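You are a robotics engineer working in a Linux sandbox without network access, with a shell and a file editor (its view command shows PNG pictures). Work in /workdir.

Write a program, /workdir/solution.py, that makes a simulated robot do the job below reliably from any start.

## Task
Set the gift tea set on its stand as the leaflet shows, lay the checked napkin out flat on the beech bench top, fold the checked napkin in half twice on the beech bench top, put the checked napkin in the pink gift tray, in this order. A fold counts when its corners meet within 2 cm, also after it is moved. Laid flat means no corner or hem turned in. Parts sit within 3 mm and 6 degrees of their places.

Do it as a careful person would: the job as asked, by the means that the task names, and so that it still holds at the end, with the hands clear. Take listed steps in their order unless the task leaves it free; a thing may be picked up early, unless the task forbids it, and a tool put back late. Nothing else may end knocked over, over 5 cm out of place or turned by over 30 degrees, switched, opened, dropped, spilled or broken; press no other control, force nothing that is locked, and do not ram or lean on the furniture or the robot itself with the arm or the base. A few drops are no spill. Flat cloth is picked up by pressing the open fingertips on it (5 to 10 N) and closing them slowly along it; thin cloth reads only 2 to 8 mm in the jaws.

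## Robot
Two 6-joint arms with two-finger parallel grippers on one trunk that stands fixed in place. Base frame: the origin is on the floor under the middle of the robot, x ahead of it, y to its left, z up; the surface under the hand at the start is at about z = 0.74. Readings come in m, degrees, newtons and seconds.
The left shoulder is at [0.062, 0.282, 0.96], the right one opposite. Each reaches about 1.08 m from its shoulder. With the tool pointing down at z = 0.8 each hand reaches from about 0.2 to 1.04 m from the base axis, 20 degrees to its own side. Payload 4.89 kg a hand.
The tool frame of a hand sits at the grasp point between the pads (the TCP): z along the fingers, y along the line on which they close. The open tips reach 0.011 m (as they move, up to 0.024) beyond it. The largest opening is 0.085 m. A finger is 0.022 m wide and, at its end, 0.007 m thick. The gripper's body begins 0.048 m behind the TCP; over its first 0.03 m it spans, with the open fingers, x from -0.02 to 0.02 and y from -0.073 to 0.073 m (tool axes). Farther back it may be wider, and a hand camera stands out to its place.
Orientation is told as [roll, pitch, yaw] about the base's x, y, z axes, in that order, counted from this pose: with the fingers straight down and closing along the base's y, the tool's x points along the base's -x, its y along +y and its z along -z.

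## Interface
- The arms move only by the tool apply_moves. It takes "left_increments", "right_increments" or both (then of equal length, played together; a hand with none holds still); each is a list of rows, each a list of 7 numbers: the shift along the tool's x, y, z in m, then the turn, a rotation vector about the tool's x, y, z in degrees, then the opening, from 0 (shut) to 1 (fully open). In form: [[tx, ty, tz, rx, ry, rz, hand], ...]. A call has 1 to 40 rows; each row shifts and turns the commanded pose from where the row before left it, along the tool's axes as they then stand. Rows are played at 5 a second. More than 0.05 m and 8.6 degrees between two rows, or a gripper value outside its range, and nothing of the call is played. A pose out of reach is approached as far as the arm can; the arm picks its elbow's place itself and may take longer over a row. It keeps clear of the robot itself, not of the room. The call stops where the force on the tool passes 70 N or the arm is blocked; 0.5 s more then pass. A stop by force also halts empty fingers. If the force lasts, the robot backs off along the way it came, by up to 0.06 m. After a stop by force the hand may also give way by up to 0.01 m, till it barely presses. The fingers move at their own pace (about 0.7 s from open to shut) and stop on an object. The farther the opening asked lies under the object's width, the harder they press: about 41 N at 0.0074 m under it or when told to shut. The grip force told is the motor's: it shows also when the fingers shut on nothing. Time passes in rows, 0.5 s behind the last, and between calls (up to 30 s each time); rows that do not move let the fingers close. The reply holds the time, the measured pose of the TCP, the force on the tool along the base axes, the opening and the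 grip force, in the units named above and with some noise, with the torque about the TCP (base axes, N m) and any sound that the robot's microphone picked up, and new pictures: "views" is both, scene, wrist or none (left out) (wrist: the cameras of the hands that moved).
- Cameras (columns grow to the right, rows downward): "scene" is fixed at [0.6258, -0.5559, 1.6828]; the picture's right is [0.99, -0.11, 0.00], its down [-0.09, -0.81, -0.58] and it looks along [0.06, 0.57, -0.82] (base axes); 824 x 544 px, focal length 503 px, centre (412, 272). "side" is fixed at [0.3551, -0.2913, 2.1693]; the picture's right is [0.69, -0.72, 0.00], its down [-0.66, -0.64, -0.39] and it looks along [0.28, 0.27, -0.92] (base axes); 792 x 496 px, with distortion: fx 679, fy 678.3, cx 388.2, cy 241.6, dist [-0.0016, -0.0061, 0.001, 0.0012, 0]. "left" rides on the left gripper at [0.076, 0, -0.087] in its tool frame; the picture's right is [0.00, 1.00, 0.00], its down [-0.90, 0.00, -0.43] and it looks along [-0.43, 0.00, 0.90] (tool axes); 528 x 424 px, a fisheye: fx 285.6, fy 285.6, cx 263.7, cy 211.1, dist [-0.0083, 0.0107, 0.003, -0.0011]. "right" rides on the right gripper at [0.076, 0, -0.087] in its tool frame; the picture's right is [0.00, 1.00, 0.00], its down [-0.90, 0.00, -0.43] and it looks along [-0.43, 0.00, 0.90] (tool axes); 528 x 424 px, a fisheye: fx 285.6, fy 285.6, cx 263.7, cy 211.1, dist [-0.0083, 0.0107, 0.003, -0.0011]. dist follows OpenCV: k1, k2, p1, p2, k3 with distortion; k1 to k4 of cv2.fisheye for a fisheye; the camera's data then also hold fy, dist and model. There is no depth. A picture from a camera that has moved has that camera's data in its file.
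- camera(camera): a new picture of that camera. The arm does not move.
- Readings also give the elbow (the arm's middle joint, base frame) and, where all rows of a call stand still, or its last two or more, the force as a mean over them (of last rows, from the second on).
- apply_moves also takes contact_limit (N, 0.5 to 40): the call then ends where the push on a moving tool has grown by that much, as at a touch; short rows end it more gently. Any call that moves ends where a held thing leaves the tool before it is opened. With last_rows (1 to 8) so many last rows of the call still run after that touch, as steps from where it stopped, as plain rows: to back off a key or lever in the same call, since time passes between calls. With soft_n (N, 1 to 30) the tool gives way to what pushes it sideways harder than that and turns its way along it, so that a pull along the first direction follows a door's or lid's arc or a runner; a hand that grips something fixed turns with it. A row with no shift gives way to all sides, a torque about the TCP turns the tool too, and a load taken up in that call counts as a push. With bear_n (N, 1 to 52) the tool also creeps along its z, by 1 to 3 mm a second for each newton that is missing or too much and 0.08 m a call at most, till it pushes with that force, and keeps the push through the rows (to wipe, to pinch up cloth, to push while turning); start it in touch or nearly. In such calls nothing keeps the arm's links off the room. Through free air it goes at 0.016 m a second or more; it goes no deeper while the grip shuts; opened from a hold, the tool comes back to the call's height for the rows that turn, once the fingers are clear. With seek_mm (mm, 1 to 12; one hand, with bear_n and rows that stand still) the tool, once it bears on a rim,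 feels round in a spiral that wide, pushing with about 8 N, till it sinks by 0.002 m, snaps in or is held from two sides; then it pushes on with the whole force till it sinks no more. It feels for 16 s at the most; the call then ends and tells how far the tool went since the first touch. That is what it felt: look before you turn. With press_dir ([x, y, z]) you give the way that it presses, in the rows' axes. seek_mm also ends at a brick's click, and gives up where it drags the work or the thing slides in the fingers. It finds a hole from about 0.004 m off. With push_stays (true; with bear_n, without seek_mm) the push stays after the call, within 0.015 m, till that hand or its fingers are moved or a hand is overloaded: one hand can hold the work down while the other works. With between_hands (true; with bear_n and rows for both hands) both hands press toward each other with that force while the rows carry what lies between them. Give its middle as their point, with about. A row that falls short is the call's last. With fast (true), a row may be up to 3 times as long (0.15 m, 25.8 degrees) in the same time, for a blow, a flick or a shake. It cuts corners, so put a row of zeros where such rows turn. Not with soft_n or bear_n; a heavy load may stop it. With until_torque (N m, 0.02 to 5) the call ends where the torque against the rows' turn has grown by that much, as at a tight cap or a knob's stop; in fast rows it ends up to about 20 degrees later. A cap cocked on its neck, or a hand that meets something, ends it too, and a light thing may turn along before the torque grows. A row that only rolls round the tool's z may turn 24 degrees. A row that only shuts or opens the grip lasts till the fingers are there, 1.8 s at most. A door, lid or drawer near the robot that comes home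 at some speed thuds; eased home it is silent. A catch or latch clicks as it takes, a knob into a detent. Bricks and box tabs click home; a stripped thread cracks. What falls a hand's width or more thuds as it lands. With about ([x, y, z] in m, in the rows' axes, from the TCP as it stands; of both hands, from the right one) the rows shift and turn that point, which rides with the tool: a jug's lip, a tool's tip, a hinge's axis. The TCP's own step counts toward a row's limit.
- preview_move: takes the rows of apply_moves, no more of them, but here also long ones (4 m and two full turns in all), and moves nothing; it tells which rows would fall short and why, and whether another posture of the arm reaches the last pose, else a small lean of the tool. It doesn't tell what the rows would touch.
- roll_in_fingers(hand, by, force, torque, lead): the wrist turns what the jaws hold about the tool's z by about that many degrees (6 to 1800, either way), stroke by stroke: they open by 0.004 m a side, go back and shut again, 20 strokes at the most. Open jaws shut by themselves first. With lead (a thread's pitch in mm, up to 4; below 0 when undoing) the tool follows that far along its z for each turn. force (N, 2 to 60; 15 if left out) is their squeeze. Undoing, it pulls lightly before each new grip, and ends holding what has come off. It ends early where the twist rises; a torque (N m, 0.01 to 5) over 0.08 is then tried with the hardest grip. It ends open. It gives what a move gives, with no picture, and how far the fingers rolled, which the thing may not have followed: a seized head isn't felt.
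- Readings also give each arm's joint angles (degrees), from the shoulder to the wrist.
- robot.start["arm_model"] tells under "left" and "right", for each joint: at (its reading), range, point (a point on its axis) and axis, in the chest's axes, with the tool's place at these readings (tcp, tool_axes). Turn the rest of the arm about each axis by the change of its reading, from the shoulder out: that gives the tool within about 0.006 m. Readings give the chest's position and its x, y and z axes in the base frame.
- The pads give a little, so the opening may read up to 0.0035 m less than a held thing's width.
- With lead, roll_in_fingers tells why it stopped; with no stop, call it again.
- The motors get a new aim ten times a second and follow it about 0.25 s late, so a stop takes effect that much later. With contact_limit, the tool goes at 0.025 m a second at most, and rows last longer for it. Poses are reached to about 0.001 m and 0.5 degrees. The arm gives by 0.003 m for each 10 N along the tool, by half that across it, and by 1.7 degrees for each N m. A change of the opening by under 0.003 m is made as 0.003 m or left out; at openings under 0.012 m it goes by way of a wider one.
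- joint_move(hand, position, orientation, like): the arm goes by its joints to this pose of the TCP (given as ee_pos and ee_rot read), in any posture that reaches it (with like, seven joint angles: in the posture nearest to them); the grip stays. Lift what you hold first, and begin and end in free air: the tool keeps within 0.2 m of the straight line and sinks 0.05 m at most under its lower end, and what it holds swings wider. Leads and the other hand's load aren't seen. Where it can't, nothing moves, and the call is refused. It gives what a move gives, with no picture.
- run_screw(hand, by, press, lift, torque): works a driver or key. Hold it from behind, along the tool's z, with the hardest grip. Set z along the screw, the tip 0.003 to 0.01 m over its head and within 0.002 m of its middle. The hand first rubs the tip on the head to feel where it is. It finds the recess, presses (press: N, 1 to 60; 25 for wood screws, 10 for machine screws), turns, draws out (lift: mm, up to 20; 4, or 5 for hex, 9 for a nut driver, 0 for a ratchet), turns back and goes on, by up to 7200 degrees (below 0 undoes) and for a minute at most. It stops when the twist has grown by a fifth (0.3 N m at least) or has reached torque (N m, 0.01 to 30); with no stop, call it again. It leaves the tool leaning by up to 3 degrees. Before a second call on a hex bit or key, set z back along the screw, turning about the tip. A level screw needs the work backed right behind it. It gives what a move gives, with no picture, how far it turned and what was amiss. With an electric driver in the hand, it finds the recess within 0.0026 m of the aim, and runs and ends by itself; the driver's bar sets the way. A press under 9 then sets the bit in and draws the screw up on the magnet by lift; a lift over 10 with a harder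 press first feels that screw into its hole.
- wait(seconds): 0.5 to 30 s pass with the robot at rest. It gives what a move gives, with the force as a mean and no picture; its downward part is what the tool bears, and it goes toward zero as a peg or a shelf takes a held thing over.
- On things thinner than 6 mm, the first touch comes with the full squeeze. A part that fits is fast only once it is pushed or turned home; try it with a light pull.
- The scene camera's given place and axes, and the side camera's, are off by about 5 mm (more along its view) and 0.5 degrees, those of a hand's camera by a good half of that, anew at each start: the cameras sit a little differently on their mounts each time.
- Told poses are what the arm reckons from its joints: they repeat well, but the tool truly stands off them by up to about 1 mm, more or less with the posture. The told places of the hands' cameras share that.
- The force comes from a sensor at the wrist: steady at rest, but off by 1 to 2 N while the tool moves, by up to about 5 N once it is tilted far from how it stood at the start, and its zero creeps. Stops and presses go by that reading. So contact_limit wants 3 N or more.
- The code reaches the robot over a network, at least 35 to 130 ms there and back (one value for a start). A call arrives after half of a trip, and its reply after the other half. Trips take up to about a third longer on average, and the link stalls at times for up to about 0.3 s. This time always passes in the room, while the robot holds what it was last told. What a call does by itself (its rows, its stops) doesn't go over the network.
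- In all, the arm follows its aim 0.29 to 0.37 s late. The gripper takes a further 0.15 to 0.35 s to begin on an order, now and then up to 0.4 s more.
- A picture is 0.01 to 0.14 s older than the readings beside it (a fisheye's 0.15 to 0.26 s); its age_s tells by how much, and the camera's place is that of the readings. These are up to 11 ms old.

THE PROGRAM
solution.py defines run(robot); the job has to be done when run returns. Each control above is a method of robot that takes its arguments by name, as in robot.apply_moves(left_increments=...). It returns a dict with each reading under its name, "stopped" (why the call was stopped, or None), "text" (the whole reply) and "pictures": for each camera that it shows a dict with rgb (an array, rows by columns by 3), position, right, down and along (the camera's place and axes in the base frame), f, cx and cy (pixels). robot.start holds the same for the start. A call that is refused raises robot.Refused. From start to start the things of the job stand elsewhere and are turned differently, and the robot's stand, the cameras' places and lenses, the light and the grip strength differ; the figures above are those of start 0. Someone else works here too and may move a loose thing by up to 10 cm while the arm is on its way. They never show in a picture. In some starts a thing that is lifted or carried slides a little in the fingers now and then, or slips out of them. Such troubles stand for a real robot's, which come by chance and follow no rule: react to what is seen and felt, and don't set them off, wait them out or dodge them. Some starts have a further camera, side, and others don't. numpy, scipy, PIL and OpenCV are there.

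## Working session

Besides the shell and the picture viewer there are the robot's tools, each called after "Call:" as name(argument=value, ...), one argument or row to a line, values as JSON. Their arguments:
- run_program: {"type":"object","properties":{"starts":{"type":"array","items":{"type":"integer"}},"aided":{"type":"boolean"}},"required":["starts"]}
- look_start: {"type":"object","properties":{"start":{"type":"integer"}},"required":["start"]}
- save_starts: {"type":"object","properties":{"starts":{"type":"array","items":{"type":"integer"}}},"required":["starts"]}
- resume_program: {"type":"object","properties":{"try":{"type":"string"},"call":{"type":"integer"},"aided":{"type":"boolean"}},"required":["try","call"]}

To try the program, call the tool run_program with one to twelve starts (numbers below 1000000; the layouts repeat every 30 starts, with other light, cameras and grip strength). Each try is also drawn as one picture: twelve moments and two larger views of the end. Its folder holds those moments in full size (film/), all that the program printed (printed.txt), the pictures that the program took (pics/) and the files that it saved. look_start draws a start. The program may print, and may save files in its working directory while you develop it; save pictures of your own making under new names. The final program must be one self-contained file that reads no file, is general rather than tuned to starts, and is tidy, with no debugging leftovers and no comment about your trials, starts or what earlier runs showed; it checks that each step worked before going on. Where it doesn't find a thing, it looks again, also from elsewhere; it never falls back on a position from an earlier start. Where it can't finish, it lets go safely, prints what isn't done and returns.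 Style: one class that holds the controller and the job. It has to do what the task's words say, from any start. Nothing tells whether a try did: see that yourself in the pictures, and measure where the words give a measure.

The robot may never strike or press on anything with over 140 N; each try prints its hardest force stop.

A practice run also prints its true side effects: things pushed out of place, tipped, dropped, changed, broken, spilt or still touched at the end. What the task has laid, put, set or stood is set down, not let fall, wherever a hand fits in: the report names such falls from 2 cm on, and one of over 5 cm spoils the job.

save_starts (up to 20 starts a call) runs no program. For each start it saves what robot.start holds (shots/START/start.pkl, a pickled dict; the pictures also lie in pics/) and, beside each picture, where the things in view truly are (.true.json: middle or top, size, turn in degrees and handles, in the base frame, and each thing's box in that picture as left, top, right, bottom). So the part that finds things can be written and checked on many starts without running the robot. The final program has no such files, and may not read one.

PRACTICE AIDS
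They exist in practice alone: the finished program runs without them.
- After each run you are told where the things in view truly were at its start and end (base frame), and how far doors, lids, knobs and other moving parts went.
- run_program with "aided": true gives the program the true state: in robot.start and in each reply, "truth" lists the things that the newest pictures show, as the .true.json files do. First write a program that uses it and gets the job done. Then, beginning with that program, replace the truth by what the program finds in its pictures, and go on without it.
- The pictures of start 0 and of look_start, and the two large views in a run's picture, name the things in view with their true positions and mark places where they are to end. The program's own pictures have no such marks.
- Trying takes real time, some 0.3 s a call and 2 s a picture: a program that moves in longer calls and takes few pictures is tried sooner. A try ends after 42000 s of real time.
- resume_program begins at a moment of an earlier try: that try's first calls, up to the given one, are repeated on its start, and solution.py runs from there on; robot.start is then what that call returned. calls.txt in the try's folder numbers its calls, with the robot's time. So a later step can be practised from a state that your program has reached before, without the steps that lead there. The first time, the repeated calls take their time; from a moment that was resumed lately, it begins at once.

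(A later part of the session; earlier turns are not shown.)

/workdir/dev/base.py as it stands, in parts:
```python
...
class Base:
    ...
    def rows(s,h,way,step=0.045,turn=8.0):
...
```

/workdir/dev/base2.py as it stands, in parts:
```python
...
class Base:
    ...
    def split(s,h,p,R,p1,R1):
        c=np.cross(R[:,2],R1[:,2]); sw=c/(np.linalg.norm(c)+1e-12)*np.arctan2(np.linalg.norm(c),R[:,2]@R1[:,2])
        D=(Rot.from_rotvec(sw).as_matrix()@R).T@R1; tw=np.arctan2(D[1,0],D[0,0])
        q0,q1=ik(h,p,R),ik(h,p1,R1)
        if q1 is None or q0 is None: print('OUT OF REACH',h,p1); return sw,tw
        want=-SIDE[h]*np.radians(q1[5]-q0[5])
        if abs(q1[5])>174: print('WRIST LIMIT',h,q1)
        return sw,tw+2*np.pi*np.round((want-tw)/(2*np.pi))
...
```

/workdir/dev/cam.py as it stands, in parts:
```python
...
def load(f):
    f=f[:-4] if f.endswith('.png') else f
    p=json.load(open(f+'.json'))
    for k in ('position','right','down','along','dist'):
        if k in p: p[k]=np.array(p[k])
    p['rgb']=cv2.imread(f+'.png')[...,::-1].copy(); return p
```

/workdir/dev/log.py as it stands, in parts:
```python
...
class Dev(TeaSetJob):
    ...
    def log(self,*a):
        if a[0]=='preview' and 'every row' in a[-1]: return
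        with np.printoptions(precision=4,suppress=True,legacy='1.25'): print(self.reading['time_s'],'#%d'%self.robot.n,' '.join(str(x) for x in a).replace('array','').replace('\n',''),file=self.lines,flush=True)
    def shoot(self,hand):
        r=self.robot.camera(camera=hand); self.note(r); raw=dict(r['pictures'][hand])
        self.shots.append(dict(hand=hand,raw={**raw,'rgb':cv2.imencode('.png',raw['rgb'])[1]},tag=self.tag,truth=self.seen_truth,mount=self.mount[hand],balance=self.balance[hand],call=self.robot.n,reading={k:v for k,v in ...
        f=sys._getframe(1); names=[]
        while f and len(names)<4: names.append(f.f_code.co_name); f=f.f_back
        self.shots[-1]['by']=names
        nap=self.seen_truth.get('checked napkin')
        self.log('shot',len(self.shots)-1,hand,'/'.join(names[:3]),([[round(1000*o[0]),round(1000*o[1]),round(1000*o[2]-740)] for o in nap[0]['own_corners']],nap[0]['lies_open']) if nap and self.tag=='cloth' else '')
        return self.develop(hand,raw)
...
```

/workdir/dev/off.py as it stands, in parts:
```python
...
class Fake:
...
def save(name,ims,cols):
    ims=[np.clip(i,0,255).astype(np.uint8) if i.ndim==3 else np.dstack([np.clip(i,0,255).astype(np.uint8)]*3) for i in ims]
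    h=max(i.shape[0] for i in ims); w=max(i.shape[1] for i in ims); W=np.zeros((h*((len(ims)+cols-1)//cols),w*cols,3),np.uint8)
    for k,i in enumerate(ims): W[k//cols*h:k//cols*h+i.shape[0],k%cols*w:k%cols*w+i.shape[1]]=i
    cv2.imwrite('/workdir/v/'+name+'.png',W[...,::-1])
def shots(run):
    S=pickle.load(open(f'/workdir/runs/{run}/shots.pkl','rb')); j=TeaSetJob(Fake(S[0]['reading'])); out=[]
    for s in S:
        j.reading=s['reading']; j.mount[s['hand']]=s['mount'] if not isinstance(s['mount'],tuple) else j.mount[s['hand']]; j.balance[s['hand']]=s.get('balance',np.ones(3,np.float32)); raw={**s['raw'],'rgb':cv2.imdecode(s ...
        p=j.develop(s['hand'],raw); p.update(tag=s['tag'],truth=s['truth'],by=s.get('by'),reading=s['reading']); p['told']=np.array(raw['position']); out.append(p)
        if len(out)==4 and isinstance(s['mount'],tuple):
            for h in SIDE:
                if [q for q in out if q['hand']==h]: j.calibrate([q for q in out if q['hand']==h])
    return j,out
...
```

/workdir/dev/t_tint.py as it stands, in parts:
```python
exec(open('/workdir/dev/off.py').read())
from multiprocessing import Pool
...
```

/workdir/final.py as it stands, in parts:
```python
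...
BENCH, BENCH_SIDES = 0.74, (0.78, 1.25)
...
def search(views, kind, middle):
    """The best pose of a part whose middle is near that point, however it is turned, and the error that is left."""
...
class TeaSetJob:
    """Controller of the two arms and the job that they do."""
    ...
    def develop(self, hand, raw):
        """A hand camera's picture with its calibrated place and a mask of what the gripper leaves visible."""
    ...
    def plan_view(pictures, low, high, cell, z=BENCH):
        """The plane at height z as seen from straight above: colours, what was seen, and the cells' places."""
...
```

Call:
run_program(
  starts=[127,139,130,140,123,124,128,144,135,137,134,136],
  aided=true,
)

```text
start 127: the program ran to its end; ended at 1699 s after 1237 calls; force stops 0; side effects: none; picture: runs/084_start127/film.png
truly, at the start (base frame, m): tea set stand middle [0.527, 0.438, 0.747], turned -99.0 degrees; gift teapot middle [0.864, 0.464, 0.761], turned -101.0 degrees; coiled teapot lid middle [0.826, 0.34, 0.748], turned -32.0 degrees; gift teacup middle [0.637, 0.512, 0.757], turned 57.0 degrees; gift teacup middle [0.789, 0.286, 0.764], turned 132.0 degrees; gift teacup middle [0.669, 0.371, 0.764], turned -177.0 degrees; gift teacup middle [0.745, 0.34, 0.764], turned -179.0 degrees; checked napkin middle [0.661, 0.104, 0.758], its own corners [[0.612, 0.091, 0.743], [0.716, 0.054, 0.741], [0.759, 0.141, 0.741], [0.572, 0.182, 0.741]], 27% lying open; beech bench top top [0.83, 0.295, 0.74], turned -90.0 degrees; tray top [0.655, -0.168, 0.744], turned -84.0 degrees; pink gift tray middle [0.655, -0.168, 0.751], turned -84.0 degrees; board of tea things middle [0.72, 0.395, 0.746], turned -90.0 degrees
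truly, at the end (base frame, m): tea set stand middle [0.527, 0.438, 0.747], turned -99.0 degrees; gift teapot middle [0.551, 0.429, 0.774], turned -99.0 degrees; coiled teapot lid middle [0.553, 0.434, 0.8], turned 108.0 degrees; gift teacup middle [0.508, 0.513, 0.761], turned -99.0 degrees; gift teacup middle [0.484, 0.371, 0.761], turned -97.0 degrees; gift teacup middle [0.5, 0.466, 0.761], turned -99.0 degrees; gift teacup middle [0.492, 0.418, 0.761], turned -99.0 degrees; checked napkin middle [0.66, -0.167, 0.748], its own corners [[0.595, -0.237, 0.747], [0.6, -0.239, 0.748], [0.601, -0.237, 0.755], [0.595, -0.234, 0.745]], 26% lying open; beech bench top top [0.83, 0.295, 0.74], turned -90.0 degrees; tray top [0.656, -0.17, 0.744], turned -84.0 degrees; board of tea things middle [0.72, 0.395, 0.746], turned -90.0 degrees; pink gift tray middle [0.656, -0.17, 0.751], turned -84.0 degrees

start 139: the program ran to its end; ended at 1179 s after 816 calls; force stops 0; side effects: none; picture: runs/084_start139/film.png
truly, at the start (base frame, m): tea set stand middle [0.37, 0.16, 0.747], turned -87.0 degrees; gift teapot middle [0.672, 0.07, 0.756], turned 71.0 degrees; coiled teapot lid middle [0.602, 0.143, 0.759], turned -90.0 degrees; gift teacup middle [0.601, 0.212, 0.764], turned -160.0 degrees; gift teacup middle [0.533, 0.206, 0.764], turned -1.0 degrees; gift teacup middle [0.651, 0.316, 0.758], turned -141.0 degrees; gift teacup middle [0.534, 0.142, 0.764], turned -44.0 degrees; checked napkin middle [0.527, -0.059, 0.76], its own corners [[0.471, -0.066, 0.741], [0.57, -0.075, 0.741], [0.639, -0.04, 0.741], [0.446, 0.038, 0.741]], 28% lying open; beech bench top top [0.68, 0.095, 0.74], turned -90.0 degrees; tray top [0.482, -0.384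, 0.744], turned -82.0 degrees; board of tea things middle [0.57, 0.195, 0.746], turned -90.0 degrees; pink gift tray middle [0.482, -0.384, 0.751], turned -82.0 degrees; tea set leaflet middle [0.872, 0.0, 0.873], turned -104.0 degrees
truly, at the end (base frame, m): tea set stand middle [0.37, 0.16, 0.747], turned -87.0 degrees; gift teapot middle [0.394, 0.156, 0.774], turned -87.0 degrees; coiled teapot lid middle [0.394, 0.161, 0.8], turned -172.0 degrees; gift teacup middle [0.34, 0.133, 0.761], turned -87.0 degrees; gift teacup middle [0.334, 0.228, 0.761], turned -85.0 degrees; gift teacup middle [0.342, 0.085, 0.761], turned -86.0 degrees; gift teacup middle [0.337, 0.18, 0.761], turned -87.0 degrees; checked napkin middle [0.488, -0.382, 0.747], its own corners [[0.431, -0.454, 0.746], [0.428, -0.461, 0.745], [0.426, -0.454, 0.745], [0.431, -0.451, 0.748]], 26% lying open; beech bench top top [0.68, 0.095, 0.74], turned -90.0 degrees; tray top [0.485, -0.385, 0.744], turned -82.0 degrees; pink gift tray middle [0.485, -0.385, 0.751], turned -82.0 degrees; board of tea things middle [0.57, 0.195, 0.746], turned -90.0 degrees

start 130: the program ran to its end; ended at 972 s after 695 calls; force stops 0; side effects: none; picture: runs/084_start130/film.png
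truly, at the start (base frame, m): tea set stand middle [0.451, 0.258, 0.747], turned -87.0 degrees; gift teapot middle [0.583, 0.314, 0.777], turned -1.0 degrees; coiled teapot lid middle [0.655, 0.184, 0.759], turned -87.0 degrees; gift teacup middle [0.667, 0.13, 0.764], turned 126.0 degrees; gift teacup middle [0.654, 0.352, 0.764], turned 75.0 degrees; gift teacup middle [0.539, 0.202, 0.757], turned -61.0 degrees; gift teacup middle [0.722, 0.238, 0.752], turned 105.0 degrees; checked napkin middle [0.605, -0.021, 0.757], its own corners [[0.552, -0.023, 0.742], [0.643, -0.092, 0.742], [0.718, -0.012, 0.741], [0.515, 0.076, 0.741]], 33% lying open; beech bench top top [0.73, 0.145, 0.74], turned -90.0 degrees; tray top [0.493, -0.258, 0.744], turned -90.0 degrees; board of tea things middle [0.62, 0.234, 0.746], turned -87.0 degrees; pink gift tray middle [0.493, -0.258, 0.751], turned -90.0 degrees; tea set leaflet middle [0.958, 0.188, 0.873], turned -75.0 degrees
truly, at the end (base frame, m): tea set stand middle [0.451, 0.258, 0.747], turned -87.0 degrees; gift teapot middle [0.476, 0.254, 0.774], turned -86.0 degrees; coiled teapot lid middle [0.475, 0.258, 0.8], turned -163.0 degrees; gift teacup middle [0.421, 0.231, 0.761], turned -87.0 degrees; gift teacup middle [0.418, 0.278, 0.761], turned -87.0 degrees; gift teacup middle [0.415, 0.327, 0.761], turned -88.0 degrees; gift teacup middle [0.423, 0.183, 0.761], turned -87.0 degrees; checked napkin middle [0.497, -0.255, 0.747], its own corners [[0.429, -0.318, 0.749], [0.425, -0.316, 0.745], [0.424, -0.315, 0.745], [0.428, -0.317, 0.75]], 26% lying open; beech bench top top [0.73, 0.145, 0.74], turned -90.0 degrees; tray top [0.493, -0.26, 0.744], turned -90.0 degrees; pink gift tray middle [0.493,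 -0.26, 0.751], turned -90.0 degrees; board of tea things middle [0.62, 0.234, 0.746], turned -87.0 degrees

start 140: the program ran to its end; ended at 1097 s after 783 calls; force stops 0; side effects: none; picture: runs/084_start140/film.png
truly, at the start (base frame, m): tea set stand middle [0.458, 0.328, 0.747], turned -87.0 degrees; gift teapot middle [0.738, 0.288, 0.76], turned 87.0 degrees; coiled teapot lid middle [0.663, 0.191, 0.759], turned -86.0 degrees; gift teacup middle [0.614, 0.327, 0.764], turned 114.0 degrees; gift teacup middle [0.562, 0.287, 0.764], turned -66.0 degrees; gift teacup middle [0.614, 0.201, 0.764], turned 175.0 degrees; gift teacup middle [0.572, 0.124, 0.764], turned 140.0 degrees; checked napkin middle [0.558, -0.032, 0.757], its own corners [[0.489, -0.031, 0.741], [0.582, -0.063, 0.746], [0.638, -0.058, 0.741], [0.493, 0.08, 0.741]], 29% lying open; beech bench top top [0.73, 0.145, 0.74], turned -90.0 degrees; tray top [0.558, -0.318, 0.744], turned -87.0 degrees; pink gift tray middle [0.558, -0.318, 0.751], turned -87.0 degrees; board of tea things middle [0.627, 0.24, 0.746], turned -86.0 degrees; tea set leaflet middle [0.908, 0.074, 0.873], turned -105.0 degrees
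truly, at the end (base frame, m): tea set stand middle [0.458, 0.328, 0.747], turned -87.0 degrees; gift teapot middle [0.482, 0.325, 0.774], turned -87.0 degrees; coiled teapot lid middle [0.482, 0.33, 0.8], turned -180.0 degrees; gift teacup middle [0.425, 0.349, 0.761], turned -86.0 degrees; gift teacup middle [0.422, 0.398, 0.761], turned -86.0 degrees; gift teacup middle [0.428, 0.301, 0.761], turned -86.0 degrees; gift teacup middle [0.431, 0.253, 0.761], turned -86.0 degrees; checked napkin middle [0.56, -0.316, 0.747], its own corners [[0.495, -0.382, 0.749], [0.487, -0.381, 0.748], [0.488, -0.375, 0.746], [0.494, -0.378, 0.75]], 26% lying open; beech bench top top [0.73, 0.145, 0.74], turned -90.0 degrees; tray top [0.557, -0.32, 0.744], turned -88.0 degrees; pink gift tray middle [0.557, -0.32, 0.751], turned -88.0 degrees; board of tea things middle [0.627, 0.24, 0.746], turned -86.0 degrees

start 123: the program ran to its end; ended at 1623 s after 1160 calls; force stops 0; side effects: none; picture: runs/084_start123/film.png
truly, at the start (base frame, m): tea set stand middle [0.435, 0.298, 0.747], turned -100.0 degrees; gift teapot middle [0.568, 0.258, 0.777], turned 143.0 degrees; coiled teapot lid middle [0.67, 0.167, 0.752], turned -143.0 degrees; gift teacup middle [0.584, 0.383, 0.764], turned -90.0 degrees; gift teacup middle [0.584, 0.325, 0.764], turned -90.0 degrees; gift teacup middle [0.679, 0.24, 0.764], turned -71.0 degrees; gift teacup middle [0.556, 0.166, 0.756], turned -141.0 degrees; checked napkin middle [0.624, 0.056, 0.756], its own corners [[0.549, 0.047, 0.741], [0.661, -0.007, 0.741], [0.733, 0.07, 0.741], [0.557, 0.153, 0.741]], 28% lying open; beech bench top top [0.73, 0.195, 0.74], turned -90.0 degrees; tray top [0.536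, -0.187, 0.744], turned -66.0 degrees; board of tea things middle [0.62, 0.295, 0.746], turned -90.0 degrees; pink gift tray middle [0.536, -0.187, 0.751], turned -66.0 degrees; tea set leaflet middle [0.948, 0.191, 0.873], turned -86.0 degrees
truly, at the end (base frame, m): tea set stand middle [0.435, 0.298, 0.747], turned -100.0 degrees; gift teapot middle [0.457, 0.29, 0.774], turned -100.0 degrees; coiled teapot lid middle [0.458, 0.294, 0.8], turned 130.0 degrees; gift teacup middle [0.414, 0.373, 0.761], turned -98.0 degrees; gift teacup middle [0.407, 0.326, 0.761], turned -99.0 degrees; gift teacup middle [0.391, 0.231, 0.761], turned -99.0 degrees; gift teacup middle [0.399, 0.278, 0.761], turned -99.0 degrees; checked napkin middle [0.541, -0.179, 0.749], its own corners [[0.507, -0.258, 0.758], [0.512, -0.262, 0.745], [0.499, -0.267, 0.745], [0.498, -0.264, 0.746]], 26% lying open; beech bench top top [0.73, 0.195, 0.74], turned -90.0 degrees; tray top [0.537, -0.187, 0.744], turned -66.0 degrees; board of tea things middle [0.62, 0.295, 0.746], turned -90.0 degrees; pink gift tray middle [0.537, -0.187, 0.751], turned -66.0 degrees

start 124: the program ran to its end; ended at 2904 s after 2055 calls; force stops 0; side effects: none; picture: runs/084_start124/film.png
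truly, at the start (base frame, m): tea set stand middle [0.485, 0.252, 0.747], turned 118.0 degrees; gift teapot middle [0.679, 0.384, 0.777], turned 57.0 degrees; coiled teapot lid middle [0.776, 0.316, 0.748], turned 115.0 degrees; gift teacup middle [0.593, 0.487, 0.752], turned -177.0 degrees; gift teacup middle [0.706, 0.474, 0.756], turned 44.0 degrees; gift teacup middle [0.62, 0.27, 0.764], turned -12.0 degrees; gift teacup middle [0.766, 0.24, 0.752], turned 98.0 degrees; checked napkin middle [0.71, 0.069, 0.756], its own corners [[0.611, 0.043, 0.744], [0.758, 0.027, 0.744], [0.8, 0.046, 0.741], [0.634, 0.165, 0.741]], 32% lying open; beech bench top top [0.78, 0.245, 0.74], turned -90.0 degrees; tray top [0.562, -0.121, 0.744], turned -101.0 degrees; board of tea things middle [0.67, 0.345, 0.746], turned -90.0 degrees; pink gift tray middle [0.562, -0.121, 0.751], turned -101.0 degrees
truly, at the end (base frame, m): tea set stand middle [0.485, 0.252, 0.747], turned 118.0 degrees; gift teapot middle [0.461, 0.245, 0.774], turned 119.0 degrees; coiled teapot lid middle [0.464, 0.24, 0.8], turned -145.0 degrees; gift teacup middle [0.501, 0.289, 0.761], turned 116.0 degrees; gift teacup middle [0.478, 0.332, 0.761], turned 117.0 degrees; gift teacup middle [0.547, 0.204, 0.761], turned 116.0 degrees; gift teacup middle [0.524, 0.246, 0.761], turned 118.0 degrees; checked napkin middle [0.448, 0.006, 0.74], its own corners [[0.437, -0.139, 0.751], [0.581, 0.013, 0.743], [0.456, 0.17, 0.741], [0.38, -0.045, 0.644]], 46% lying open; beech bench top top [0.78, 0.245, 0.74], turned -90.0 degrees; tray top [0.561, -0.12, 0.744], turned -101.0 degrees; board of tea things middle [0.67, 0.345, 0.746], turned -90.0 degrees; pink gift tray middle [0.561, -0.12, 0.751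], turned -101.0 degrees
Not done: the napkin is not folded and in the tray (the napkin could not be laid flat).

start 128: the program ran to its end; ended at 1325 s after 907 calls; force stops 0; side effects: none; picture: runs/084_start128/film.png
truly, at the start (base frame, m): tea set stand middle [0.513, 0.282, 0.747], turned -96.0 degrees; gift teapot middle [0.724, 0.485, 0.757], turned -6.0 degrees; coiled teapot lid middle [0.702, 0.293, 0.759], turned -90.0 degrees; gift teacup middle [0.716, 0.381, 0.764], turned 172.0 degrees; gift teacup middle [0.733, 0.2, 0.752], turned 6.0 degrees; gift teacup middle [0.634, 0.317, 0.764], turned -90.0 degrees; gift teacup middle [0.606, 0.456, 0.764], turned -9.0 degrees; checked napkin middle [0.615, 0.037, 0.76], its own corners [[0.546, 0.025, 0.741], [0.652, -0.023, 0.763], [0.72, 0.058, 0.741], [0.566, 0.134, 0.741]], 24% lying open; beech bench top top [0.78, 0.245, 0.74], turned -90.0 degrees; tray top [0.541, -0.208, 0.744], turned -109.0 degrees; board of tea things middle [0.67, 0.345, 0.746], turned -90.0 degrees; pink gift tray middle [0.541, -0.208, 0.751], turned -109.0 degrees; tea set leaflet middle [0.964, 0.15, 0.873], turned -104.0 degrees
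truly, at the end (base frame, m): tea set stand middle [0.513, 0.282, 0.747], turned -96.0 degrees; gift teapot middle [0.536, 0.275, 0.774], turned -96.0 degrees; coiled teapot lid middle [0.537, 0.279, 0.8], turned 128.0 degrees; gift teacup middle [0.474, 0.213, 0.761], turned -95.0 degrees; gift teacup middle [0.478, 0.26, 0.761], turned -93.0 degrees; gift teacup middle [0.489, 0.356, 0.761], turned -97.0 degrees; gift teacup middle [0.484, 0.308, 0.761], turned -95.0 degrees; checked napkin middle [0.548, -0.21, 0.747], its own corners [[0.463, -0.245, 0.752], [0.462, -0.252, 0.751], [0.465, -0.256, 0.745], [0.47, -0.255, 0.745]], 26% lying open; beech bench top top [0.78, 0.245, 0.74], turned -90.0 degrees; tray top [0.542, -0.21, 0.744], turned -108.0 degrees; board of tea things middle [0.67, 0.345, 0.746], turned -90.0 degrees; pink gift tray middle [0.542, -0.21, 0.751], turned -108.0 degrees

start 144: the program ran to its end; ended at 1287 s after 957 calls; force stops 0; side effects: none; picture: runs/084_start144/film.png
truly, at the start (base frame, m): tea set stand middle [0.536, 0.322, 0.747], turned 58.0 degrees; gift teapot middle [0.759, 0.503, 0.758], turned 4.0 degrees; coiled teapot lid middle [0.752, 0.293, 0.759], turned -90.0 degrees; gift teacup middle [0.639, 0.463, 0.758], turned 51.0 degrees; gift teacup middle [0.743, 0.349, 0.764], turned 95.0 degrees; gift teacup middle [0.684, 0.41, 0.764], turned 173.0 degrees; gift teacup middle [0.739, 0.237, 0.764], turned -19.0 degrees; checked napkin middle [0.656, 0.107, 0.758], its own corners [[0.598, 0.101, 0.741], [0.677, 0.03, 0.743], [0.755, 0.092, 0.741], [0.591, 0.214, 0.741]], 29% lying open; beech bench top top [0.83, 0.245, 0.74], turned -90.0 degrees; tray top [0.621, -0.122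, 0.744], turned -100.0 degrees; pink gift tray middle [0.621, -0.122, 0.751], turned -100.0 degrees; board of tea things middle [0.72, 0.345, 0.746], turned -90.0 degrees
truly, at the end (base frame, m): tea set stand middle [0.536, 0.322, 0.747], turned 58.0 degrees; gift teapot middle [0.518, 0.339, 0.774], turned 58.0 degrees; coiled teapot lid middle [0.517, 0.336, 0.8], turned -40.0 degrees; gift teacup middle [0.577, 0.326, 0.761], turned 57.0 degrees; gift teacup middle [0.602, 0.367, 0.761], turned 57.0 degrees; gift teacup middle [0.551, 0.286, 0.761], turned 57.0 degrees; gift teacup middle [0.525, 0.245, 0.761], turned 59.0 degrees; checked napkin middle [0.627, -0.116, 0.747], its own corners [[0.548, -0.167, 0.745], [0.554, -0.169, 0.749], [0.55, -0.171, 0.747], [0.549, -0.169, 0.746]], 26% lying open; beech bench top top [0.83, 0.245, 0.74], turned -90.0 degrees; tray top [0.622, -0.123, 0.744], turned -99.0 degrees; board of tea things middle [0.72, 0.345, 0.746], turned -90.0 degrees

start 135: the program ran to its end; ended at 1004 s after 755 calls; force stops 0; side effects: none; picture: runs/084_start135/film.png
truly, at the start (base frame, m): tea set stand middle [0.453, 0.248, 0.747], turned -90.0 degrees; gift teapot middle [0.652, 0.278, 0.777], turned -90.0 degrees; coiled teapot lid middle [0.708, 0.208, 0.752], turned 120.0 degrees; gift teacup middle [0.701, 0.357, 0.758], turned 135.0 degrees; gift teacup middle [0.555, 0.332, 0.764], turned -33.0 degrees; gift teacup middle [0.631, 0.145, 0.764], turned 82.0 degrees; gift teacup middle [0.59, 0.231, 0.764], turned -27.0 degrees; checked napkin middle [0.625, -0.093, 0.755], its own corners [[0.579, -0.101, 0.742], [0.667, -0.13, 0.741], [0.736, -0.09, 0.741], [0.54, 0.019, 0.741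]], 35% lying open; beech bench top top [0.73, 0.145, 0.74], turned -90.0 degrees; tray top [0.552, -0.304, 0.744], turned -98.0 degrees; pink gift tray middle [0.552, -0.304, 0.751], turned -98.0 degrees; board of tea things middle [0.62, 0.245, 0.746], turned -90.0 degrees; tea set leaflet middle [0.905, 0.17, 0.873], turned -69.0 degrees
truly, at the end (base frame, m): tea set stand middle [0.453, 0.248, 0.747], turned -90.0 degrees; gift teapot middle [0.477, 0.244, 0.774], turned -90.0 degrees; coiled teapot lid middle [0.477, 0.248, 0.8], turned 44.0 degrees; gift teacup middle [0.421, 0.174, 0.761], turned -90.0 degrees; gift teacup middle [0.42, 0.318, 0.761], turned -88.0 degrees; gift teacup middle [0.421, 0.222, 0.761], turned -89.0 degrees; gift teacup middle [0.421, 0.271, 0.761], turned -90.0 degrees; checked napkin middle [0.558, -0.298, 0.747], its own corners [[0.485, -0.352, 0.754], [0.481, -0.356, 0.75], [0.479, -0.35, 0.745], [0.49, -0.349, 0.76]], 26% lying open; beech bench top top [0.73, 0.145, 0.74], turned -90.0 degrees; tray top [0.553, -0.305, 0.744], turned -98.0 degrees; pink gift tray middle [0.553, -0.305, 0.751], turned -98.0 degrees; board of tea things middle [0.62, 0.245, 0.746], turned -90.0 degrees

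start 137: the program ran to its end; ended at 1087 s after 795 calls; force stops 0; side effects: none; picture: runs/084_start137/film.png
truly, at the start (base frame, m): tea set stand middle [0.534, 0.408, 0.747], turned 62.0 degrees; gift teapot middle [0.779, 0.473, 0.777], turned -133.0 degrees; coiled teapot lid middle [0.752, 0.343, 0.759], turned -90.0 degrees; gift teacup middle [0.78, 0.287, 0.764], turned 13.0 degrees; gift teacup middle [0.724, 0.392, 0.764], turned -140.0 degrees; gift teacup middle [0.667, 0.483, 0.764], turned 175.0 degrees; gift teacup middle [0.685, 0.25, 0.752], turned 8.0 degrees; checked napkin middle [0.722, 0.061, 0.757], its own corners [[0.654, 0.036, 0.741], [0.774, 0.036, 0.741], [0.825, 0.091, 0.745], [0.631, 0.138, 0.741]], 28% lying open; beech bench top top [0.83, 0.295, 0.74], turned -90.0 degrees; tray top [0.594, -0.17, 0.744], turned -84.0 degrees; pink gift tray middle [0.594, -0.17, 0.751], turned -84.0 degrees; board of tea things middle [0.72, 0.395, 0.746], turned -90.0 degrees
truly, at the end (base frame, m): tea set stand middle [0.534, 0.408, 0.747], turned 62.0 degrees; gift teapot middle [0.514, 0.423, 0.774], turned 62.0 degrees; coiled teapot lid middle [0.512, 0.419, 0.8], turned -21.0 degrees; gift teacup middle [0.596, 0.458, 0.761], turned 63.0 degrees; gift teacup middle [0.573, 0.415, 0.761], turned 61.0 degrees; gift teacup middle [0.551, 0.373, 0.761], turned 62.0 degrees; gift teacup middle [0.528, 0.331, 0.761], turned 62.0 degrees; checked napkin middle [0.599, -0.163, 0.748], its own corners [[0.569, -0.234, 0.745], [0.544, -0.242, 0.745], [0.544, -0.238, 0.749], [0.538, -0.23, 0.745]], 26% lying open; beech bench top top [0.83, 0.295, 0.74], turned -90.0 degrees; tray top [0.595, -0.171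, 0.744], turned -84.0 degrees; board of tea things middle [0.72, 0.395, 0.746], turned -90.0 degrees; pink gift tray middle [0.595, -0.171, 0.751], turned -84.0 degrees

start 134: the program ran to its end; ended at 1087 s after 727 calls; force stops 0; side effects: none; picture: runs/084_start134/film.png
truly, at the start (base frame, m): tea set stand middle [0.451, 0.361, 0.747], turned -94.0 degrees; gift teapot middle [0.616, 0.373, 0.777], turned -64.0 degrees; coiled teapot lid middle [0.652, 0.293, 0.759], turned -90.0 degrees; gift teacup middle [0.558, 0.474, 0.756], turned 46.0 degrees; gift teacup middle [0.672, 0.244, 0.764], turned 33.0 degrees; gift teacup middle [0.538, 0.298, 0.758], turned -44.0 degrees; gift teacup middle [0.638, 0.474, 0.756], turned 50.0 degrees; checked napkin middle [0.566, 0.039, 0.757], its own corners [[0.507, 0.049, 0.741], [0.598, 0.009, 0.743], [0.658, 0.002, 0.741], [0.49, 0.145, 0.741]], 32% lying open; beech bench top top [0.73, 0.245, 0.74], turned -90.0 degrees; tray top [0.541, -0.223, 0.744], turned -89.0 degrees; board of tea things middle [0.62, 0.345, 0.746], turned -90.0 degrees; pink gift tray middle [0.541, -0.223, 0.751], turned -89.0 degrees; tea set leaflet middle [0.969, 0.265, 0.873], turned -87.0 degrees
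truly, at the end (base frame, m): tea set stand middle [0.451, 0.361, 0.747], turned -94.0 degrees; gift teapot middle [0.475, 0.354, 0.774], turned -94.0 degrees; coiled teapot lid middle [0.476, 0.359, 0.8], turned 176.0 degrees; gift teacup middle [0.424, 0.433, 0.761], turned -93.0 degrees; gift teacup middle [0.415, 0.29, 0.761], turned -93.0 degrees; gift teacup middle [0.417, 0.338, 0.761], turned -94.0 degrees; gift teacup middle [0.421, 0.385, 0.761], turned -94.0 degrees; checked napkin middle [0.545, -0.219, 0.748], its own corners [[0.481, -0.285, 0.758], [0.477, -0.287, 0.745], [0.48, -0.287, 0.745], [0.488, -0.287, 0.745]], 27% lying open; beech bench top top [0.73, 0.245, 0.74], turned -90.0 degrees; tray top [0.54, -0.225, 0.744], turned -90.0 degrees; board of tea things middle [0.62, 0.346, 0.746], turned -90.0 degrees; pink gift tray middle [0.54, -0.225, 0.751], turned -90.0 degrees

start 136: the program ran to its end; ended at 928 s after 677 calls; force stops 0; side effects: none; picture: runs/084_start136/film.png
truly, at the start (base frame, m): tea set stand middle [0.399, 0.324, 0.747], turned -88.0 degrees; gift teapot middle [0.614, 0.462, 0.777], turned 117.0 degrees; coiled teapot lid middle [0.602, 0.293, 0.759], turned -90.0 degrees; gift teacup middle [0.584, 0.337, 0.764], turned -24.0 degrees; gift teacup middle [0.622, 0.202, 0.752], turned 8.0 degrees; gift teacup middle [0.488, 0.369, 0.758], turned -50.0 degrees; gift teacup middle [0.487, 0.228, 0.756], turned 150.0 degrees; checked napkin middle [0.603, 0.081, 0.758], its own corners [[0.526, 0.101, 0.747], [0.627, 0.052, 0.747], [0.699, 0.032, 0.741], [0.562, 0.191, 0.741]], 28% lying open; beech bench top top [0.68, 0.245, 0.74], turned -90.0 degrees; tray top [0.458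, -0.136, 0.744], turned -114.0 degrees; tea set leaflet middle [0.849, 0.239, 0.873], turned -79.0 degrees; pink gift tray middle [0.458, -0.136, 0.751], turned -114.0 degrees; board of tea things middle [0.57, 0.345, 0.746], turned -90.0 degrees
truly, at the end (base frame, m): tea set stand middle [0.399, 0.324, 0.747], turned -88.0 degrees; gift teapot middle [0.424, 0.32, 0.774], turned -89.0 degrees; coiled teapot lid middle [0.424, 0.325, 0.8], turned -175.0 degrees; gift teacup middle [0.368, 0.297, 0.761], turned -89.0 degrees; gift teacup middle [0.37, 0.249, 0.761], turned -88.0 degrees; gift teacup middle [0.365, 0.393, 0.761], turned -90.0 degrees; gift teacup middle [0.366, 0.346, 0.761], turned -89.0 degrees; checked napkin middle [0.464, -0.136, 0.747], its own corners [[0.372, -0.165, 0.745], [0.371, -0.159, 0.745], [0.374, -0.163, 0.745], [0.408, -0.156, 0.746]], 26% lying open; beech bench top top [0.68, 0.245, 0.74], turned -90.0 degrees; tray top [0.457, -0.137, 0.744], turned -114.0 degrees; board of tea things middle [0.57, 0.345, 0.746], turned -90.0 degrees; pink gift tray middle [0.457, -0.137, 0.751], turned -114.0 degrees
```

```bash
cd /workdir; for s in 136 137; do echo == $s; grep -E "REL|folded|TROUBLE|NAP (flat|pinched|landed|released |settled)|preview" runs/084_start$s/log.txt | grep -v shot | cut -c1-170 | sed 's/, (\[0.00[0-9 ]*, .*\]))$//' | tail -32; done
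```

```text
== 136
532.3 #393 TROUBLE Trouble('a pinch came up empty')
640.3 #477 NAP flat [[393, 136, 1], [394, -156, 1], [679, -157, 2], [680, 121, 1]] [278, 285, 287, 292, 398, 409] 0.97
655.9 #488 NAP pinched [[398, 137, 1], [399, -155, 1], [664, -143, 15], [666, 108, 11]] [251, 266, 270, 292, 375, 386] 0.96
662.6 #496 NAP landed [[382, 136, 1], [404, -155, 1], [424, -136, 16], [412, 108, 13]] [31, 43, 244, 263, 276, 292] 0.51
667.2 #499 NAP released [[382, 136, 1], [404, -155, 1], [412, -149, 3], [413, 113, 14]] [10, 41, 262, 268, 287, 292] 0.51
673.6 #504 folded (([0.2969, 0.1479, 0.2898, 0.1454])
699.4 #521 NAP settled [[387, 132, 1], [408, -152, 1], [413, -149, 2], [412, 113, 14]] [6, 34, 262, 265, 282, 285] 0.5
712.5 #533 folded (([0.2972, 0.1494, 0.2952, 0.1454])
720.6 #538 folded (([0.2965, 0.15  , 0.2955, 0.1449])
720.6 #539 REL before -3,8,1 -288,15,1 -285,20,2 -24,32,14 max 34 top 14
748.0 #557 folded (([0.2658, 0.1499, 0.2685, 0.1426])
748.0 #558 REL before -4,7,2 -290,12,-5 -287,17,-2 -26,32,14 max 35 top 14
770.5 #568 REL arc -5,7,1 -11,7,5 -4,17,7 -30,35,8 max 38 top 24
774.0 #571 REL released2 -5,7,1 -12,2,6 -5,11,6 -31,36,4 max 39 top 23
777.4 #574 folded (([0.15  , 0.1459, 0.1456, 0.1508])
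787.2 #582 REL smoothed -5,7,1 -12,2,5 -5,10,5 -31,36,4 max 38 top 23
790.3 #585 folded (([0.1502, 0.146 , 0.145 , 0.1501])
792.3 #588 folded (([0.15  , 0.1459, 0.1453, 0.1502])
792.3 #589 REL slid 0,4,1 -6,0,5 0,7,5 -24,33,4 max 38 top 23
808.5 #599 folded (([0.1124, 0.1489, 0.1091, 0.1477])
808.5 #600 REL slid 0,3,1 -7,-2,5 0,5,5 -24,31,3 max 39 top 20
845.1 #620 folded (([0.1136, 0.1489, 0.1093, 0.1481])
845.1 #621 REL slid 0,5,1 -7,0,5 0,7,5 -24,34,3 max 39 top 20
868.9 #631 REL arc 80,10,5 86,6,5 83,10,5 103,40,6 max 38 top 30
872.4 #634 REL loaded -8,-7,5 -2,-10,5 -5,-6,5 15,23,6 max 37 top 25
875.6 #637 folded (([0.1452, 0.1465, 0.1468, 0.1469])
905.1 #660 folded (([0.1456, 0.1445, 0.1476, 0.1465])
907.2 #664 REL end -4,-9,5 1,-10,5 -2,-7,5 5,26,6 max 37 top 25
== 137
515.7 #386 TROUBLE Trouble('a move was stopped: stopped in row 19 (right hand): the held thing left the tool; the commanded pose is now the measured one')
805.1 #600 NAP flat [[805, -117, 6], [802, 158, 1], [531, 182, 9], [518, -111, 1]] [272, 275, 287, 293, 391, 406] 0.99
823.7 #611 NAP pinched [[789, -105, 22], [797, 156, 14], [539, 181, 9], [525, -111, 1]] [259, 261, 265, 292, 380, 381] 0.96
830.8 #619 NAP landed [[548, -102, 22], [551, 172, 14], [528, 183, 9], [526, -109, 1]] [26, 31, 274, 282, 286, 292] 0.5
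835.3 #622 NAP released [[523, -104, 1], [546, 175, 13], [528, 183, 8], [526, -109, 1]] [6, 20, 280, 285, 287, 292] 0.51
842.6 #627 folded (([0.2995, 0.1488, 0.299 , 0.1511])
864.0 #642 NAP settled [[526, -100, 1], [533, 182, 10], [532, 179, 1], [531, -104, 1]] [6, 10, 279, 282, 283, 286] 0.51
874.3 #651 folded (([0.2993, 0.1457, 0.2988, 0.1531])
881.6 #656 folded (([0.2984, 0.1468, 0.3005, 0.1531])
881.6 #657 REL before -289,9,1 -7,6,10 -10,5,1 -293,14,1 max 10 top 15
908.9 #675 folded (([0.2659, 0.1446, 0.2668, 0.1519])
908.9 #676 REL before -289,9,-4 -6,6,10 -8,5,1 -292,15,-7 max 9 top 15
932.0 #686 REL arc -9,33,13 -5,6,10 -8,5,1 -10,20,12 max 30 top 32
935.6 #689 REL released2 -10,33,14 -5,6,10 -8,5,1 -9,15,8 max 31 top 24
939.0 #692 folded (([0.1479, 0.1474, 0.1519, 0.1457])
948.9 #700 REL smoothed -8,33,11 -4,6,9 -8,6,1 -11,9,5 max 29 top 16
952.0 #703 folded (([0.1469, 0.1485, 0.1517, 0.1451])
954.0 #706 folded (([0.1476, 0.1471, 0.1507, 0.1462])
954.0 #707 REL slid -5,35,11 -1,8,9 -5,8,1 -8,11,5 max 29 top 16
970.0 #717 folded (([0.1098, 0.1459, 0.1133, 0.1492])
970.0 #718 REL slid -6,33,12 -1,6,9 -5,5,1 -8,8,5 max 30 top 16
1001.6 #738 folded (([0.1128, 0.1469, 0.1157, 0.1488])
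1001.6 #739 REL slid -9,35,12 -4,7,9 -8,7,1 -11,10,5 max 30 top 16
1025.9 #749 REL arc 75,33,5 71,7,5 74,8,9 84,2,5 max 32 top 33
1029.5 #752 REL loaded 0,20,5 -4,-5,5 -1,-4,10 7,-10,5 max 32 top 20
1032.6 #755 folded (([0.146 , 0.1438, 0.1522, 0.1451])
1063.4 #778 folded (([0.1478, 0.1436, 0.1528, 0.1465])
1065.6 #782 REL end 2,20,5 -6,-4,5 -2,-4,9 5,-10,5 max 31 top 20
```

```bash
cd /workdir && cat > dev/t_corner.py <<'EOF'
# t_corner.py RUN:call0:call1:cornerindex ...   crops round a true corner
exec(open('/workdir/dev/off.py').read())
ims=[]; N=6
for a in sys.argv[1:]:
    run,c0,c1,k=a.split(':'); S=pickle.load(open(f'runs/{run}/shots.pkl','rb')); j=TeaSetJob(Fake(S[0]['reading'])); row=[]
    for s in S:
        if not int(c0)<=s['call']<=int(c1) or 'checked napkin' not in s['truth']: continue
        j.reading=s['reading']; j.mount[s['hand']]=s['mount']; j.balance[s['hand']]=s['balance']; p=j.develop(s['hand'],{**s['raw'],'rgb':cv2.imdecode(s['raw']['rgb'],1)})
        C=np.array(s['truth']['checked napkin'][0]['own_corners']); c=C[int(k)]; cell=0.0005
        im,seen,pl=j.plan_view([p],c-0.06,c+0.06,cell,BENCH+0.006)
        if seen.mean()<0.5: continue
        im=np.ascontiguousarray(im*170/np.median(im[seen]))
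        for i,q in enumerate(C):
            q=p['position']+(q-p['position'])*(BENCH+0.006-p['position'][2])/(q[2]-p['position'][2])
            cv2.circle(im,(int((q[1]-c[1]+0.06)/cell),int((q[0]-c[0]+0.06)/cell)),2,(255,0,0) if i==int(k) else (0,200,0),-1)
        cv2.putText(im,'%d %s'%(s['call'],s['by'][1][:9]),(2,12),0,0.45,(255,255,0),1); row.append(im)
    ims+=(row+[np.zeros((2,2,3))]*N)[:N]
save('e',ims,N)
EOF
OMP_NUM_THREADS=1 python3 dev/t_corner.py 084_start136:470:540:3 084_start136:540:590:3 084_start137:640:710:0 077_start110:470:512:2
```

```text
(no output)
```

View /workdir/v/e.png

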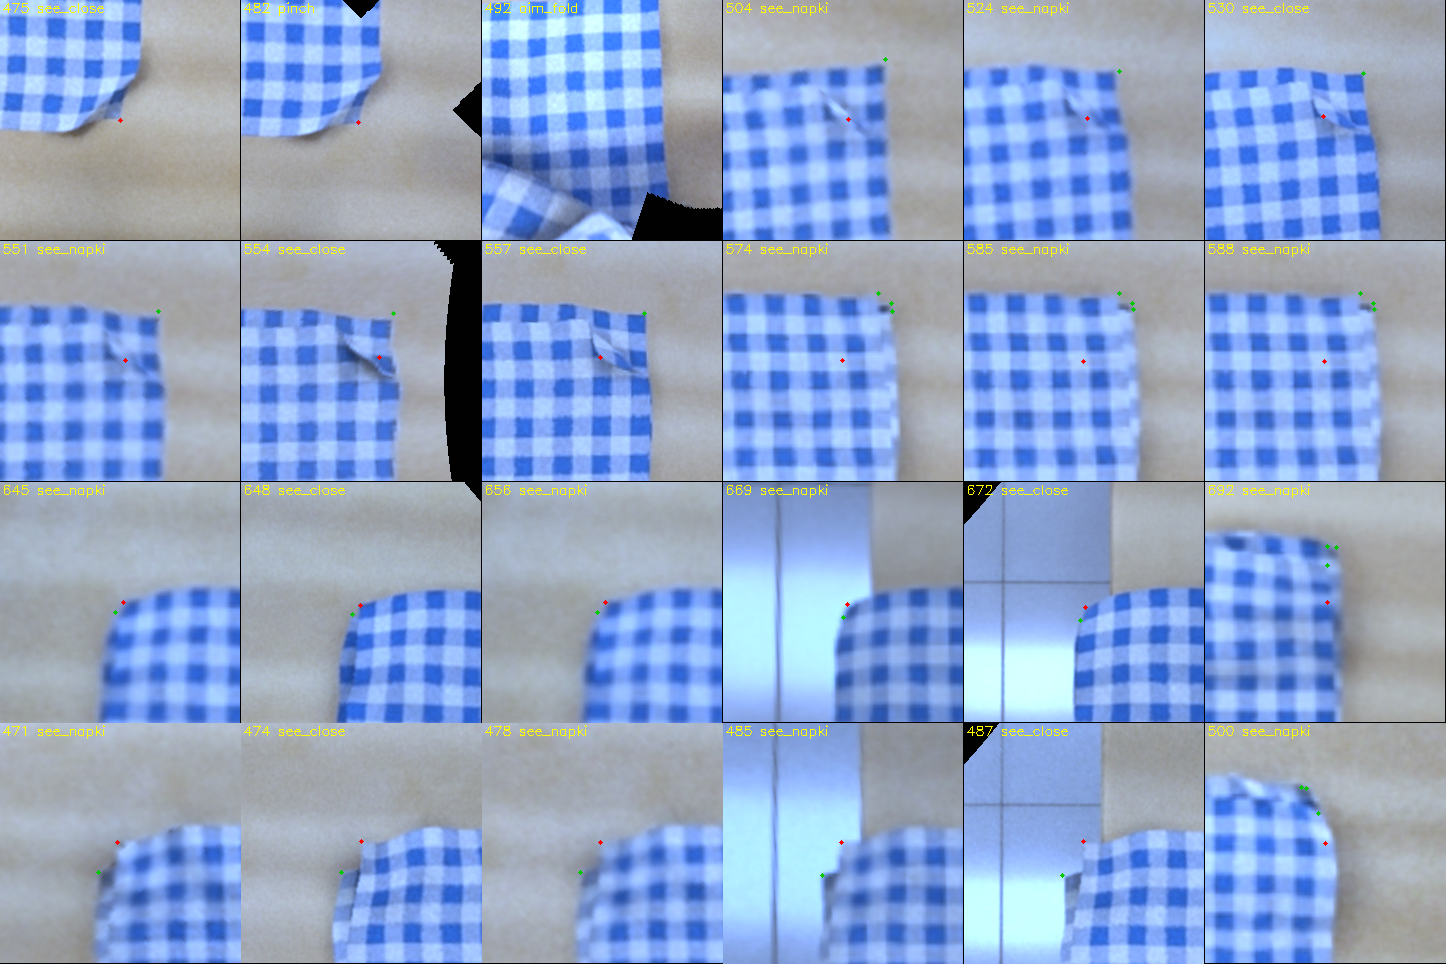

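```bash
cd /workdir && cat > dev/t_cs.py <<'EOF'
import sys,glob,re,numpy as np
# per second fold: corners ordered LB LT RT RB (left/right, bottom/top in first fold)
for d in sorted(sum((glob.glob(f'runs/{r}_start*') for r in sys.argv[1:]),[])):
    top=None; rows={}
    for l in open(d+'/log.txt'):
        m=re.search(r'NAP (\w+) (\[\[.*?\]\])',l)
        if m:
            C=np.array(eval(m[2]))
            if m[1]=='flat': F=C
            if m[1]=='landed': top=np.argsort(-np.linalg.norm(C-F,axis=1))[:2]
        m=re.search(r'REL (\w+) (.*) max',l)
        if m:
            rows[m[1]]=np.array([eval(x) for x in m[2].split()])
            if m[1]=='smoothed':
                b=rows['before']; o=sorted(range(4),key=lambda i:(0+(i in top)) if b[i,0]>-150 else 3-(i in top))
                s=rows['smoothed']; mx=max(np.linalg.norm(p-q) for p in s for q in s)
                f=lambda k,ii:' '.join('%3d,%2d,%2d'%(rows[k][o[i]][0]+297*(rows[k][o[i]][0]<-150),*rows[k][o[i]][1:]) for i in ii)
                print('%-7s'%(d[5:8]+'_'+d[14:]),f('before',range(4)),'|',f('arc',(2,3)),'|',f('released2',(2,3)),'|',f('smoothed',(2,3)),'| %d'%mx)
EOF
python3 dev/t_cs.py 074 075 077 084
```

```text
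Traceback (most recent call last):
  File "/workdir/dev/t_cs.py", line 15, in <module>
    b=rows['before']; o=sorted(range(4),key=lambda i:(0+(i in top)) if b[i,0]>-150 else 3-(i in top))
                        ~~~~~~^^^^^^^^^^^^^^^^^^^^^^^^^^^^^^^^^^^^^^^^^^^^^^^^^^^^^^^^^^^^^^^^^^^^^^^
  File "/workdir/dev/t_cs.py", line 15, in <lambda>
    b=rows['before']; o=sorted(range(4),key=lambda i:(0+(i in top)) if b[i,0]>-150 else 3-(i in top))
                                                                                           ^^^^^^^^
TypeError: argument of type 'NoneType' is not iterable
```

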